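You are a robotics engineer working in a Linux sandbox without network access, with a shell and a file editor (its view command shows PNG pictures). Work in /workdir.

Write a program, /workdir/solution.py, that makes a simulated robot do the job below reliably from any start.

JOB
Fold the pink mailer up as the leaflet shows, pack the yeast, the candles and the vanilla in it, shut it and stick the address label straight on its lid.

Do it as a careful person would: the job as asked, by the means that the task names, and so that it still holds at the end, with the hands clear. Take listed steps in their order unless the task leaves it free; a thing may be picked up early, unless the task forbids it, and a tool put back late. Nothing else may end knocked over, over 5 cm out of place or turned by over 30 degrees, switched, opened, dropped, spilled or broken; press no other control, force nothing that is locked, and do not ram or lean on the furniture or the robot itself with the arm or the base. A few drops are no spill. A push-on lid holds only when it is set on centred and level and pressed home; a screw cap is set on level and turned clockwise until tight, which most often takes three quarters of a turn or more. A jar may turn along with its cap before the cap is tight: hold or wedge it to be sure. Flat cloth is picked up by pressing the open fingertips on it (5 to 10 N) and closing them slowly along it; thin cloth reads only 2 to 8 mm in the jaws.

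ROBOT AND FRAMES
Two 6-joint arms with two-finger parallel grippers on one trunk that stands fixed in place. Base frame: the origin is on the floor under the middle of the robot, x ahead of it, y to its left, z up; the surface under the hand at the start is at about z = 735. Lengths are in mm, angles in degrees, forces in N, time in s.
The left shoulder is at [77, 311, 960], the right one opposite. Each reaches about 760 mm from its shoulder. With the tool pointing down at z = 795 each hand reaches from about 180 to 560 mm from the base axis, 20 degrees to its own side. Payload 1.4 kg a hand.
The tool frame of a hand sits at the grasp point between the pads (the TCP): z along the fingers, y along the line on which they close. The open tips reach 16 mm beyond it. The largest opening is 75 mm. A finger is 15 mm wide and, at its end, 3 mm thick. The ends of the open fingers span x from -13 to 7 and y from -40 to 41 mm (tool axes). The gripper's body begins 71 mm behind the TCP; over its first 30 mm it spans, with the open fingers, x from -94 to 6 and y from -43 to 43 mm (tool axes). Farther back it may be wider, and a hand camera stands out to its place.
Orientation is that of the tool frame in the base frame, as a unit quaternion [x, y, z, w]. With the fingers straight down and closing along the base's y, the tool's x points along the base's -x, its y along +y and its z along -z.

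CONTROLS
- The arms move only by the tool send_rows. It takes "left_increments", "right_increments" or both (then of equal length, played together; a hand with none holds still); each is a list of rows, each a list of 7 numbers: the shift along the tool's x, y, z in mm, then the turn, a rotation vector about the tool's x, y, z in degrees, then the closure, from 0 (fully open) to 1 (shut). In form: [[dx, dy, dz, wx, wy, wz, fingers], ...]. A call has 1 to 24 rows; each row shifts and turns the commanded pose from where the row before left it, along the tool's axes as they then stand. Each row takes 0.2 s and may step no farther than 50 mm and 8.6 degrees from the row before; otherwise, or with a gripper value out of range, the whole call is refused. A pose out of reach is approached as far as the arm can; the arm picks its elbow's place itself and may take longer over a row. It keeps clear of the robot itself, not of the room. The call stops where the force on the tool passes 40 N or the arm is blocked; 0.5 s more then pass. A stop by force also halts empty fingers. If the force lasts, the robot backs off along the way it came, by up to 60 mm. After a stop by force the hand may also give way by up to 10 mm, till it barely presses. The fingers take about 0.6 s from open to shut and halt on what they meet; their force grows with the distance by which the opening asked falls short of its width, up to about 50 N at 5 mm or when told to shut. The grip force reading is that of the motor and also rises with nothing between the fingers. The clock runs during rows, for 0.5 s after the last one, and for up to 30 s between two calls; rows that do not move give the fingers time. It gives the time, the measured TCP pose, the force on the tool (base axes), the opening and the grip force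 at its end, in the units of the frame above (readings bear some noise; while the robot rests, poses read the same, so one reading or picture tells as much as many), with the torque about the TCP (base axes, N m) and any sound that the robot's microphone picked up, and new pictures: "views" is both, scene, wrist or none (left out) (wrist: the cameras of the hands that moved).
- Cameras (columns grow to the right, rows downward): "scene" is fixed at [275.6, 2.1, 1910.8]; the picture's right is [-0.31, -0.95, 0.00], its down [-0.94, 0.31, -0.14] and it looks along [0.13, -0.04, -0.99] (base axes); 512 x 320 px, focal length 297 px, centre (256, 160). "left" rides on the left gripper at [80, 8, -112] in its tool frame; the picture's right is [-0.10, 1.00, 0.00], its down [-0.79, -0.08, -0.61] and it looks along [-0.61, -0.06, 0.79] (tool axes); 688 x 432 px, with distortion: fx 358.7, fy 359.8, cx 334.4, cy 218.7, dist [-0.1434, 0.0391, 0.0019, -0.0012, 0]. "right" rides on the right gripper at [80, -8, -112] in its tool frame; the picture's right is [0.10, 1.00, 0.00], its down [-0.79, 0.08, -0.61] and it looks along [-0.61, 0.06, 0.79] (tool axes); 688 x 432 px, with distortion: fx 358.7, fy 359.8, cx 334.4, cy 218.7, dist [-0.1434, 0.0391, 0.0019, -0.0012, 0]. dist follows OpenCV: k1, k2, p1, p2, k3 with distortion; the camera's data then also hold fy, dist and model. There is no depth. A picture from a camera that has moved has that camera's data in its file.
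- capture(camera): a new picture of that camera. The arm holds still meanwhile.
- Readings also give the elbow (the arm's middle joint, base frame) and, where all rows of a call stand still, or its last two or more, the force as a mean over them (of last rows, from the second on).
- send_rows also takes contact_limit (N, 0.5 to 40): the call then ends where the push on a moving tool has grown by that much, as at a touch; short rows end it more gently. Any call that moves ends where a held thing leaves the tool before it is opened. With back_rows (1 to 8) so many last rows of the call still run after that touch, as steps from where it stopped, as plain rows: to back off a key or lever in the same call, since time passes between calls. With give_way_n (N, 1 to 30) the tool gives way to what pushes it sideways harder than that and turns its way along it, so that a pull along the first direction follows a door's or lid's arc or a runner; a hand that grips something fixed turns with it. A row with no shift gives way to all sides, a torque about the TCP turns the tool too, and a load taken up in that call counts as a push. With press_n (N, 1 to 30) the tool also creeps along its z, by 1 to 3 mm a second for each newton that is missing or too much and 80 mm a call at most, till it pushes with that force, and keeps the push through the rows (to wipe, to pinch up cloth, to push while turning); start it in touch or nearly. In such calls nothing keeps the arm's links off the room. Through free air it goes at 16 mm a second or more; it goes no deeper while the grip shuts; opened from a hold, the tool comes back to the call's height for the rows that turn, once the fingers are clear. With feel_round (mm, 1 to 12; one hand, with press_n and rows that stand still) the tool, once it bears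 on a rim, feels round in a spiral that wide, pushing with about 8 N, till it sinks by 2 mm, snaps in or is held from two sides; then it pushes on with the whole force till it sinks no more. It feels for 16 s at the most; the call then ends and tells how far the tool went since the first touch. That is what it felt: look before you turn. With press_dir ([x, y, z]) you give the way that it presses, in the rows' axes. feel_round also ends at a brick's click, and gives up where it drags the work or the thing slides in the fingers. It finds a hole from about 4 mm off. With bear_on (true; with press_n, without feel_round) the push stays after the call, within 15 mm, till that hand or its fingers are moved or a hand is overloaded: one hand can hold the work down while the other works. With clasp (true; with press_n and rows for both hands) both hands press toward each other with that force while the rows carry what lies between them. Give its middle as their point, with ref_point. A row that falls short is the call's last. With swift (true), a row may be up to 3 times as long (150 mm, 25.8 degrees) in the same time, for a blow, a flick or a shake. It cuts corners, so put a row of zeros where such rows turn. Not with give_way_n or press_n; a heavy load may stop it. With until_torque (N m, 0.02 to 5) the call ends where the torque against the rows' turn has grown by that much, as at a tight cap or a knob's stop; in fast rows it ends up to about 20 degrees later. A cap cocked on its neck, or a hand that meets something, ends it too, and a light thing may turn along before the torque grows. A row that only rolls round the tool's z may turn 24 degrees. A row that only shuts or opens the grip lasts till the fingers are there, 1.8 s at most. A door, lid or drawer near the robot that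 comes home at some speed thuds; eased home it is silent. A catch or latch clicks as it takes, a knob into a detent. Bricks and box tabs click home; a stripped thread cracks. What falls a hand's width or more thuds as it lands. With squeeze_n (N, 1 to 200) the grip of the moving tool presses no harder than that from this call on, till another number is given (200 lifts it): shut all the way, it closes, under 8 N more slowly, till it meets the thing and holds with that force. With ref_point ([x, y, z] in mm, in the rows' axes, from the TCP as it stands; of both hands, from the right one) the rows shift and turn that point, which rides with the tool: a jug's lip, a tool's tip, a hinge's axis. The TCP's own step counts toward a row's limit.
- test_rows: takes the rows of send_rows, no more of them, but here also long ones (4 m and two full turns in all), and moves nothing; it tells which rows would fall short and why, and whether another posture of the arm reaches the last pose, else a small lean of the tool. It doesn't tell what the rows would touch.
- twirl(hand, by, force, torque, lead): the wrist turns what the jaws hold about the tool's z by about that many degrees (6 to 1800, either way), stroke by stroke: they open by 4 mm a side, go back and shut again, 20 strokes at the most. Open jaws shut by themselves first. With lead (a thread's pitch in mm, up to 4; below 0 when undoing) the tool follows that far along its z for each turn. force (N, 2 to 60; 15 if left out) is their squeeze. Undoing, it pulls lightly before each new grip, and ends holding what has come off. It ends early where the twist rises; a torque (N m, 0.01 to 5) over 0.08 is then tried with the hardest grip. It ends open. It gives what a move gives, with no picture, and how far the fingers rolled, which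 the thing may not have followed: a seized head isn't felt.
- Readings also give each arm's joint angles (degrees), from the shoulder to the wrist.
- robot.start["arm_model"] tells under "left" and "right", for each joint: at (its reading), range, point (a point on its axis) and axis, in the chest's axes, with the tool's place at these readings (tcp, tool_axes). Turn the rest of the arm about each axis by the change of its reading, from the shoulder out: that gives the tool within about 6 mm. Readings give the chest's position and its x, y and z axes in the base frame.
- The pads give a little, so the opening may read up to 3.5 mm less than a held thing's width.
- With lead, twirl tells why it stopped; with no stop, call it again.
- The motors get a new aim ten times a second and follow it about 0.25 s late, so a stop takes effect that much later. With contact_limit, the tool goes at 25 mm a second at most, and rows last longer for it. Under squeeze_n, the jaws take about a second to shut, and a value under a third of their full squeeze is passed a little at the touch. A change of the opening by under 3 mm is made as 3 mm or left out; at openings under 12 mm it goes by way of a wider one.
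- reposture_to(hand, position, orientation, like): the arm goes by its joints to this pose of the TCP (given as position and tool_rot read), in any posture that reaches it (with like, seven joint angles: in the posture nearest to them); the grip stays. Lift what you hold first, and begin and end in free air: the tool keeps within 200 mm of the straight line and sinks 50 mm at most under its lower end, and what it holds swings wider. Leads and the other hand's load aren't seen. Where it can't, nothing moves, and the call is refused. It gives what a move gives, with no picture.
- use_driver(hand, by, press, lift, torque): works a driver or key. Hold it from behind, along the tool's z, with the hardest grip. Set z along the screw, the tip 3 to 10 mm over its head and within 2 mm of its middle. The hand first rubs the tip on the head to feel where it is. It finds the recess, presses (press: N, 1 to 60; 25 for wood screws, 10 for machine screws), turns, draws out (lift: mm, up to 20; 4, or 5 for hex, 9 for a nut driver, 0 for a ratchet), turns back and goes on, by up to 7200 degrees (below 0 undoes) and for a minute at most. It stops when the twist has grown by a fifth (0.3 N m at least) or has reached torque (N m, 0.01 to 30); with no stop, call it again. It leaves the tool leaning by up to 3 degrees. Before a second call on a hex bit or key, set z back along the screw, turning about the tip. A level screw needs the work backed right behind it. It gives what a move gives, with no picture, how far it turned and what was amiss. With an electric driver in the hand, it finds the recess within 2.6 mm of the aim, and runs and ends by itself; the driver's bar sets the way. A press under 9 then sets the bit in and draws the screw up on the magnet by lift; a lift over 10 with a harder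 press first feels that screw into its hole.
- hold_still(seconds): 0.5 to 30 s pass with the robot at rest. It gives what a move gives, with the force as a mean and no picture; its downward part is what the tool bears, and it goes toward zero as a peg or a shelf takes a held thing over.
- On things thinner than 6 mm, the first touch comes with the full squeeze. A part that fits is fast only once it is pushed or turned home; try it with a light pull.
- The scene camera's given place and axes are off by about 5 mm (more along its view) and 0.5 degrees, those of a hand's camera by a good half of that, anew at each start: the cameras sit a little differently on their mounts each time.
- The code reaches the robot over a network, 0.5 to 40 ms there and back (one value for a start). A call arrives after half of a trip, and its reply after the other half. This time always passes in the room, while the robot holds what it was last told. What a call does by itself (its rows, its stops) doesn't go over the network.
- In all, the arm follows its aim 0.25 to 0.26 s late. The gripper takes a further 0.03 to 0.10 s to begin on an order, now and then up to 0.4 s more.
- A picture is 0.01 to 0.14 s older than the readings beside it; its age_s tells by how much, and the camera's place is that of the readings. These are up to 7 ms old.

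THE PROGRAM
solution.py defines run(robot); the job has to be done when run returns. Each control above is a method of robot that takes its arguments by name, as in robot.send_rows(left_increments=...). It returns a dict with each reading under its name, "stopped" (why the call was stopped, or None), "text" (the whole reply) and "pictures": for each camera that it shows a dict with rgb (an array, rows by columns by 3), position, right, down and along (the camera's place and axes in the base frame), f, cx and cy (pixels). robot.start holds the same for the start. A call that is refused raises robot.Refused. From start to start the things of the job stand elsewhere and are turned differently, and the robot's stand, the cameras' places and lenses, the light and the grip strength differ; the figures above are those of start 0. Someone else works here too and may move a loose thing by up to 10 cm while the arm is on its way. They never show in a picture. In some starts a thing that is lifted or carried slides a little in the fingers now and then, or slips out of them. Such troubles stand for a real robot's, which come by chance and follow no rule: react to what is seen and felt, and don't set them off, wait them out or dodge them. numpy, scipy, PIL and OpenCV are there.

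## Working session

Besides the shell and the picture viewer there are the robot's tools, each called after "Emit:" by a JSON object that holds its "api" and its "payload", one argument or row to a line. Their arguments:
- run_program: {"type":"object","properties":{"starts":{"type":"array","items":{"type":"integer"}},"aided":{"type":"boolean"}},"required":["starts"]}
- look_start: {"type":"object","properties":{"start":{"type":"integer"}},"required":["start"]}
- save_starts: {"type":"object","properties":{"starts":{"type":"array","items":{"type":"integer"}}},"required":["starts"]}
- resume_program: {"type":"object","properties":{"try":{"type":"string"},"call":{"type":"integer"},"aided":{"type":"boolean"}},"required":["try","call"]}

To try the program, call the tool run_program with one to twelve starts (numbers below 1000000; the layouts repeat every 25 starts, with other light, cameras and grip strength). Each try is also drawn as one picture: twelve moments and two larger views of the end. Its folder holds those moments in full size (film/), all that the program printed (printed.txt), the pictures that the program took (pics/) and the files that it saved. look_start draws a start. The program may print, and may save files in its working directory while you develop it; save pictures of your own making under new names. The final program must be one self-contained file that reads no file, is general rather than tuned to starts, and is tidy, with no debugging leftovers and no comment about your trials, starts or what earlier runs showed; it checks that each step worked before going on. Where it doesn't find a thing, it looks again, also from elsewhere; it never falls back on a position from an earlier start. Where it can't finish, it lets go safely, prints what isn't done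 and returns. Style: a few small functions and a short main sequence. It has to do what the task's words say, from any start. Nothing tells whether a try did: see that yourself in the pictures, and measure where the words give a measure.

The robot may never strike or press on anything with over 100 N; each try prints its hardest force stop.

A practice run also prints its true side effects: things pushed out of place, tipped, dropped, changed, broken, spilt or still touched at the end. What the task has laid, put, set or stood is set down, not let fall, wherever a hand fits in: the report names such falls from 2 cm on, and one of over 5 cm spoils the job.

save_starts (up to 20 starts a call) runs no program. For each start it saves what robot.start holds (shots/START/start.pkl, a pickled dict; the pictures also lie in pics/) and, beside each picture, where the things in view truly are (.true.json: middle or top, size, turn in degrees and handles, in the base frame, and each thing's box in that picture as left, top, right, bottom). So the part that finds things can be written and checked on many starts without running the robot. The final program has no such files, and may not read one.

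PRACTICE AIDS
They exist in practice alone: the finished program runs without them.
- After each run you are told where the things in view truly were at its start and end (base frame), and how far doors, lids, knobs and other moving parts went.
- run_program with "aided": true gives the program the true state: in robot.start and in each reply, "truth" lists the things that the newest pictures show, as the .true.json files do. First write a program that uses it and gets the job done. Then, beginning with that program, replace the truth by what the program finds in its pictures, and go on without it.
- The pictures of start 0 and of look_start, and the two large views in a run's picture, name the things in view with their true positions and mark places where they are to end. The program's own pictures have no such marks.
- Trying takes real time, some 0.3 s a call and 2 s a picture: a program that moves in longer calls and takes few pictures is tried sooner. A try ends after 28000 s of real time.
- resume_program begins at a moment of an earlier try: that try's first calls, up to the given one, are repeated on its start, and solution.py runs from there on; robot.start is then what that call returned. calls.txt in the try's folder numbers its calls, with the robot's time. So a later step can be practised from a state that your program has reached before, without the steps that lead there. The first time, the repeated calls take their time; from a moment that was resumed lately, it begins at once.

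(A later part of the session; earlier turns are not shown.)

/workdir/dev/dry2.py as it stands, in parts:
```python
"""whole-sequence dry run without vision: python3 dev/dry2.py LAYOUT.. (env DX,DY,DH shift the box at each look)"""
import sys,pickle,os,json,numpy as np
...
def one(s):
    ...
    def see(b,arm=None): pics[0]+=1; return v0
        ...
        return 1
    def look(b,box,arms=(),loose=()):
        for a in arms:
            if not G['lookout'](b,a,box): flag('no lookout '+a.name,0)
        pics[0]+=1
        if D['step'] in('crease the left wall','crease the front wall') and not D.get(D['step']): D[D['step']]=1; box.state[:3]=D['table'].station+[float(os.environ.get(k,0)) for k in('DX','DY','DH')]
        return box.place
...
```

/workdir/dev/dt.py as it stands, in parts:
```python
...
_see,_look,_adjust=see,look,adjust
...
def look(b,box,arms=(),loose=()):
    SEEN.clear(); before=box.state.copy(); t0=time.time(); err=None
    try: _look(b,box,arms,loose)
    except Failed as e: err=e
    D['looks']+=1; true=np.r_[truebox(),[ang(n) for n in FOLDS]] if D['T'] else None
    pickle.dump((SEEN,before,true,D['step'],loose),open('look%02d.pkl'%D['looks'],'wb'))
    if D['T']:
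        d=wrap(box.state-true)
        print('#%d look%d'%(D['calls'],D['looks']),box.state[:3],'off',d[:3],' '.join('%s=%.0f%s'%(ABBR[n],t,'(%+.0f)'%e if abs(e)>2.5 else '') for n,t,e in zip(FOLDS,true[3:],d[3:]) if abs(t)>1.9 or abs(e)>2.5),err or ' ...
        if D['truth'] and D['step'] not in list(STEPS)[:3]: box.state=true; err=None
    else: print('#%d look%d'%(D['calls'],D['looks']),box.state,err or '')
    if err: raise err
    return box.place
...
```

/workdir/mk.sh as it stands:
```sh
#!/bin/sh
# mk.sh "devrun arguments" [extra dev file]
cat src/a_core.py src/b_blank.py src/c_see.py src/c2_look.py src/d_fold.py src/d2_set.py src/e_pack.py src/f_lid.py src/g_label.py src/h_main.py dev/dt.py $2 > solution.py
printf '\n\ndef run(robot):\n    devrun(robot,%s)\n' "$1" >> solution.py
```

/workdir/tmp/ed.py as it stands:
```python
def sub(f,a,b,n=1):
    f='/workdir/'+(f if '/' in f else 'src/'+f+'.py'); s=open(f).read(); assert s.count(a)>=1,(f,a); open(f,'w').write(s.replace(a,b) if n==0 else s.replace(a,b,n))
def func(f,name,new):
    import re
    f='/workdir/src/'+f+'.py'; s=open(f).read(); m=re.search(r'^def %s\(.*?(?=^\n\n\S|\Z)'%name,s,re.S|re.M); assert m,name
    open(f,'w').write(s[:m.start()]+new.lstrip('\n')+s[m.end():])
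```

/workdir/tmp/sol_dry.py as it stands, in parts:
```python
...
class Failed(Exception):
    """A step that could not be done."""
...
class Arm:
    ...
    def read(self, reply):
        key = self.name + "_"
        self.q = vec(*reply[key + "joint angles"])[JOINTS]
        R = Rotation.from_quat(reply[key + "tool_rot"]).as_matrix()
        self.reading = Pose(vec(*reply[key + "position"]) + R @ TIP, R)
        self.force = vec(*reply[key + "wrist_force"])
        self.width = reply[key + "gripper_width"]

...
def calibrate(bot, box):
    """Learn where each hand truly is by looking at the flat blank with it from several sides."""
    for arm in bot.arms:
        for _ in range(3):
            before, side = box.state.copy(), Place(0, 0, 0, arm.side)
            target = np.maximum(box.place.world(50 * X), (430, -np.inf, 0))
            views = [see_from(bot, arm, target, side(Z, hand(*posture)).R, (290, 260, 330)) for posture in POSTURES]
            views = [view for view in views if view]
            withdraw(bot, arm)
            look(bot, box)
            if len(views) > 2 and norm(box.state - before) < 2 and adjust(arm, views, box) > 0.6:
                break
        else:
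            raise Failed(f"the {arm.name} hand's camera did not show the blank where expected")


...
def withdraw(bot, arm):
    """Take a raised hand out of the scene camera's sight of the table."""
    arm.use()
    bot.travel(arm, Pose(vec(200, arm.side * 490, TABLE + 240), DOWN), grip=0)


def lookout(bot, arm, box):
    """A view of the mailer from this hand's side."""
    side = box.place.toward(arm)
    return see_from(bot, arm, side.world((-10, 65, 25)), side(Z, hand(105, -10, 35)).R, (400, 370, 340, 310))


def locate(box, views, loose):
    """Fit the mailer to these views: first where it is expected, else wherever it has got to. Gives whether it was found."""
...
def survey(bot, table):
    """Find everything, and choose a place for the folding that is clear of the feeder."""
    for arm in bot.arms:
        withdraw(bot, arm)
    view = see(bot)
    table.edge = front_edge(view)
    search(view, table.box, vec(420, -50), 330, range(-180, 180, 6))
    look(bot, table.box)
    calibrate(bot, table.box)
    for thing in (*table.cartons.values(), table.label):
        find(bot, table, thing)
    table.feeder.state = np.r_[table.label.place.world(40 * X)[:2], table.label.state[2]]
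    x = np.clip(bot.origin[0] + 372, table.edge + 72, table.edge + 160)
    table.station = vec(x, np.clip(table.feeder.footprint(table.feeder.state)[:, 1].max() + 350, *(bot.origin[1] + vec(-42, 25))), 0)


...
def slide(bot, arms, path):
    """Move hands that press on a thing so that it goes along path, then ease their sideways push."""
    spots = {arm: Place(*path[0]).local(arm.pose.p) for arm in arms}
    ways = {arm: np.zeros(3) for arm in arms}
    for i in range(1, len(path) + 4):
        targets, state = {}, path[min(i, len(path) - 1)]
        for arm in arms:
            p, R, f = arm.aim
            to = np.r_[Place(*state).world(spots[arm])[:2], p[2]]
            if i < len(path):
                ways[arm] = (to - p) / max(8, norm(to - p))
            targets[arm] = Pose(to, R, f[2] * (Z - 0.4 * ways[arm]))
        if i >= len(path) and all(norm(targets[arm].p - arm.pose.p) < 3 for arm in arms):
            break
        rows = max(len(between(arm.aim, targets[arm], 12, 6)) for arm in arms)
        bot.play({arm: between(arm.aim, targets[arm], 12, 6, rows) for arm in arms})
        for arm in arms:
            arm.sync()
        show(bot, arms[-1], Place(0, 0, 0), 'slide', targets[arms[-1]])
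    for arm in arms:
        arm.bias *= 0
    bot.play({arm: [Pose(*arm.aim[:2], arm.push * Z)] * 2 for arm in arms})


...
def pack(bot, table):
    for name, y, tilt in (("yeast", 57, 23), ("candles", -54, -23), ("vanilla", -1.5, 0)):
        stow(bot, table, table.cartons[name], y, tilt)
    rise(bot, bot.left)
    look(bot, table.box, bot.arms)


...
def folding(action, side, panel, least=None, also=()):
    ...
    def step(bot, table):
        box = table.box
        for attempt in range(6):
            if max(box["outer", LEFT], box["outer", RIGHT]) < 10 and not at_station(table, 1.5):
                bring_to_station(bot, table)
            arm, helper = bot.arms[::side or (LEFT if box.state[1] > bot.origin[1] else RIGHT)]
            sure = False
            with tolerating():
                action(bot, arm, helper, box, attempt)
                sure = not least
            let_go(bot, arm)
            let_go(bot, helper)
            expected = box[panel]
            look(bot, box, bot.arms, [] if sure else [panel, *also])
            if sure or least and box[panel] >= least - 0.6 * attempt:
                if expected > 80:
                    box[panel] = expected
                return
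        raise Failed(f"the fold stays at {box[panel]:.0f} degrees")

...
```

View /workdir/tmp/a.png

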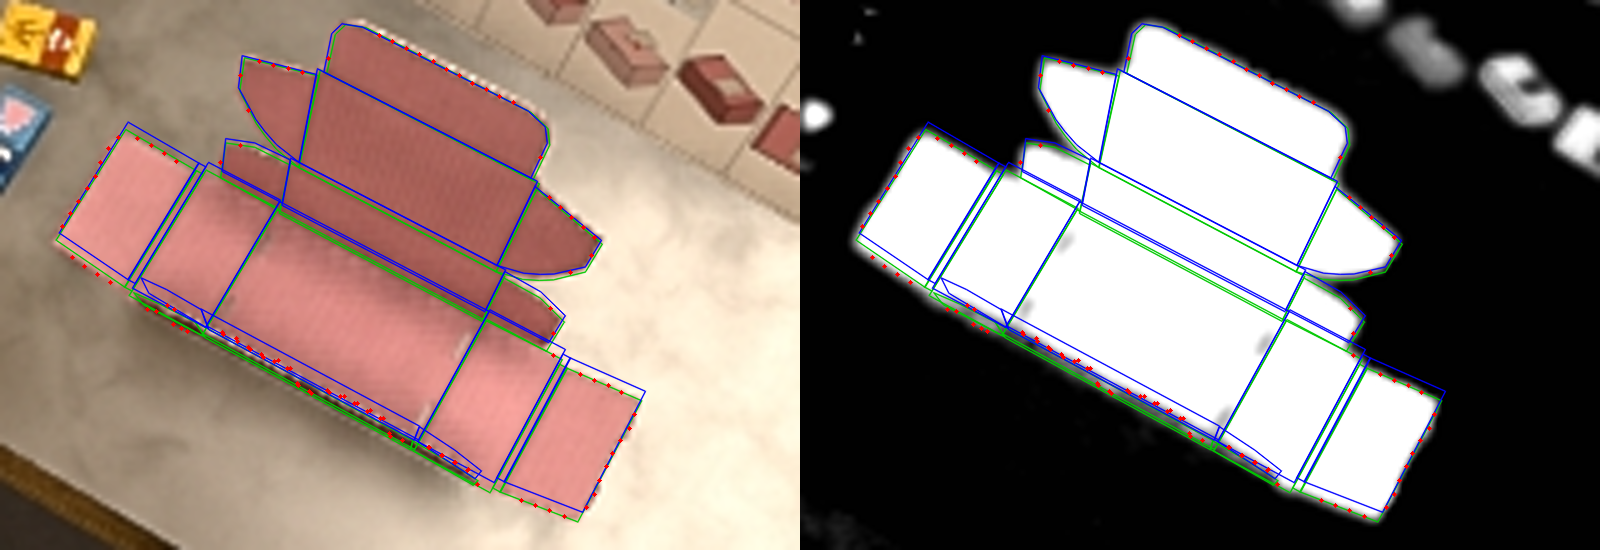

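```bash
cd /workdir && python3 - <<'E'
exec(open('tmp/ed.py').read())
func('c2_look','look','''
def look(bot, box, loose=()):
    """Find the mailer anew: with the scene camera and, unless it is flat, from both lookouts. The loose folds may stand at any angle."""
    raised = bool(loose) or box["front"] > 45
    for with_hands in (raised, not raised):
        views = [lookout(bot, arm, box) if with_hands else withdraw(bot, arm) for arm in bot.arms]
        if locate(box, [see(bot), *filter(None, views)], loose):
            return
    raise Failed("the mailer is not to be seen as it should be")
''')
sub('h_main','look(bot, box, bot.arms, [] if','look(bot, box, [] if')
sub('e_pack','look(bot, table.box, bot.arms)','look(bot, table.box)')
sub('h_main','''    look(bot, box)
    stuck,''','''    look(bot, box)
    for arm in bot.arms:
        withdraw(bot, arm)
    stuck,''')
sub('dev/dt.py','def look(b,box,arms=(),loose=()):','def look(b,box,loose=()):')
sub('dev/dt.py','_look(b,box,arms,loose)','_look(b,box,loose)')
sub('dev/dry2.py','''    def look(b,box,arms=(),loose=()):
        for a in arms:''','''    def look(b,box,loose=()):
        for a in b.arms*int(bool(loose) or box['front']>45):''')
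sub('d2_set','len(path) + 4)','len(path) + 7)')
E
grep -n "look(" src/*.py | grep -v relook; sh mk.sh ""; cp solution.py tmp/sol_dry.py; (CAL=1 python3 dev/dry2.py 5 8 & CAL=2 python3 dev/dry2.py 9 11; wait) 2>&1 | cut -c1-900; sh mk.sh "truth=False"
```

```text
src/c2_look.py:71:            look(bot, box)
src/c2_look.py:138:def look(bot, box, loose=()):
src/d2_set.py:53:    look(bot, table.box)
src/d2_set.py:133:        look(bot, box)
src/e_pack.py:152:        look(bot, box)
src/e_pack.py:162:    look(bot, table.box)
src/h_main.py:110:            look(bot, box, [] if sure else [panel, *also])
src/h_main.py:161:    look(bot, box)
## 9 t=1152 calls 703 pics 121 edge 252 station [385.  -40.7   0. ] hanging [0. 0. 0.] [92. 51.  0.] views 7 10 10 10
   shut the lid/shut_lid r J3 3
## 5 t=1158 calls 705 pics 124 edge 248 station [382.9 -38.1   0. ] hanging [0. 0. 0.] [92. 51.  0.] views 10 10 10 10
   lock the right wall/seat r keepout 160; shut the lid/shut_lid r J3 3
## 8 t=1172 calls 723 pics 124 edge 248 station [384.4 -15.4   0. ] hanging [0. 0. 0.] [92. 51.  0.] views 8 11 10 10
   shut the lid/shut_lid r J3 3
## 11 t=1153 calls 709 pics 124 edge 244 station [370.1  16.6   0. ] hanging [0. 0. 0.] [92. 51.  0.] views 9 11 10 10
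   raise the front wall/stroke l keepout 151; shut the lid/shut_lid l J3 3
```

```bash
cd /workdir && ls && wc -l src/*.py && sh mk.sh "truth=False" && python3 -c "import ast;ast.parse(open('solution.py').read())" && wc -l solution.py
```

```text
dev
final.sh
last.sh
mk.sh
pics
pics.sh
rc.sh
runs
shots
solution.py
src
src_078
src_079
src_086
start0
tmp
  395 src/a_core.py
   52 src/b_blank.py
  145 src/c2_look.py
  240 src/c_see.py
  144 src/d2_set.py
  236 src/d_fold.py
  162 src/e_pack.py
  110 src/f_lid.py
   85 src/g_label.py
  196 src/h_main.py
   16 src/i_run.py
 1781 total
1887 solution.py
```

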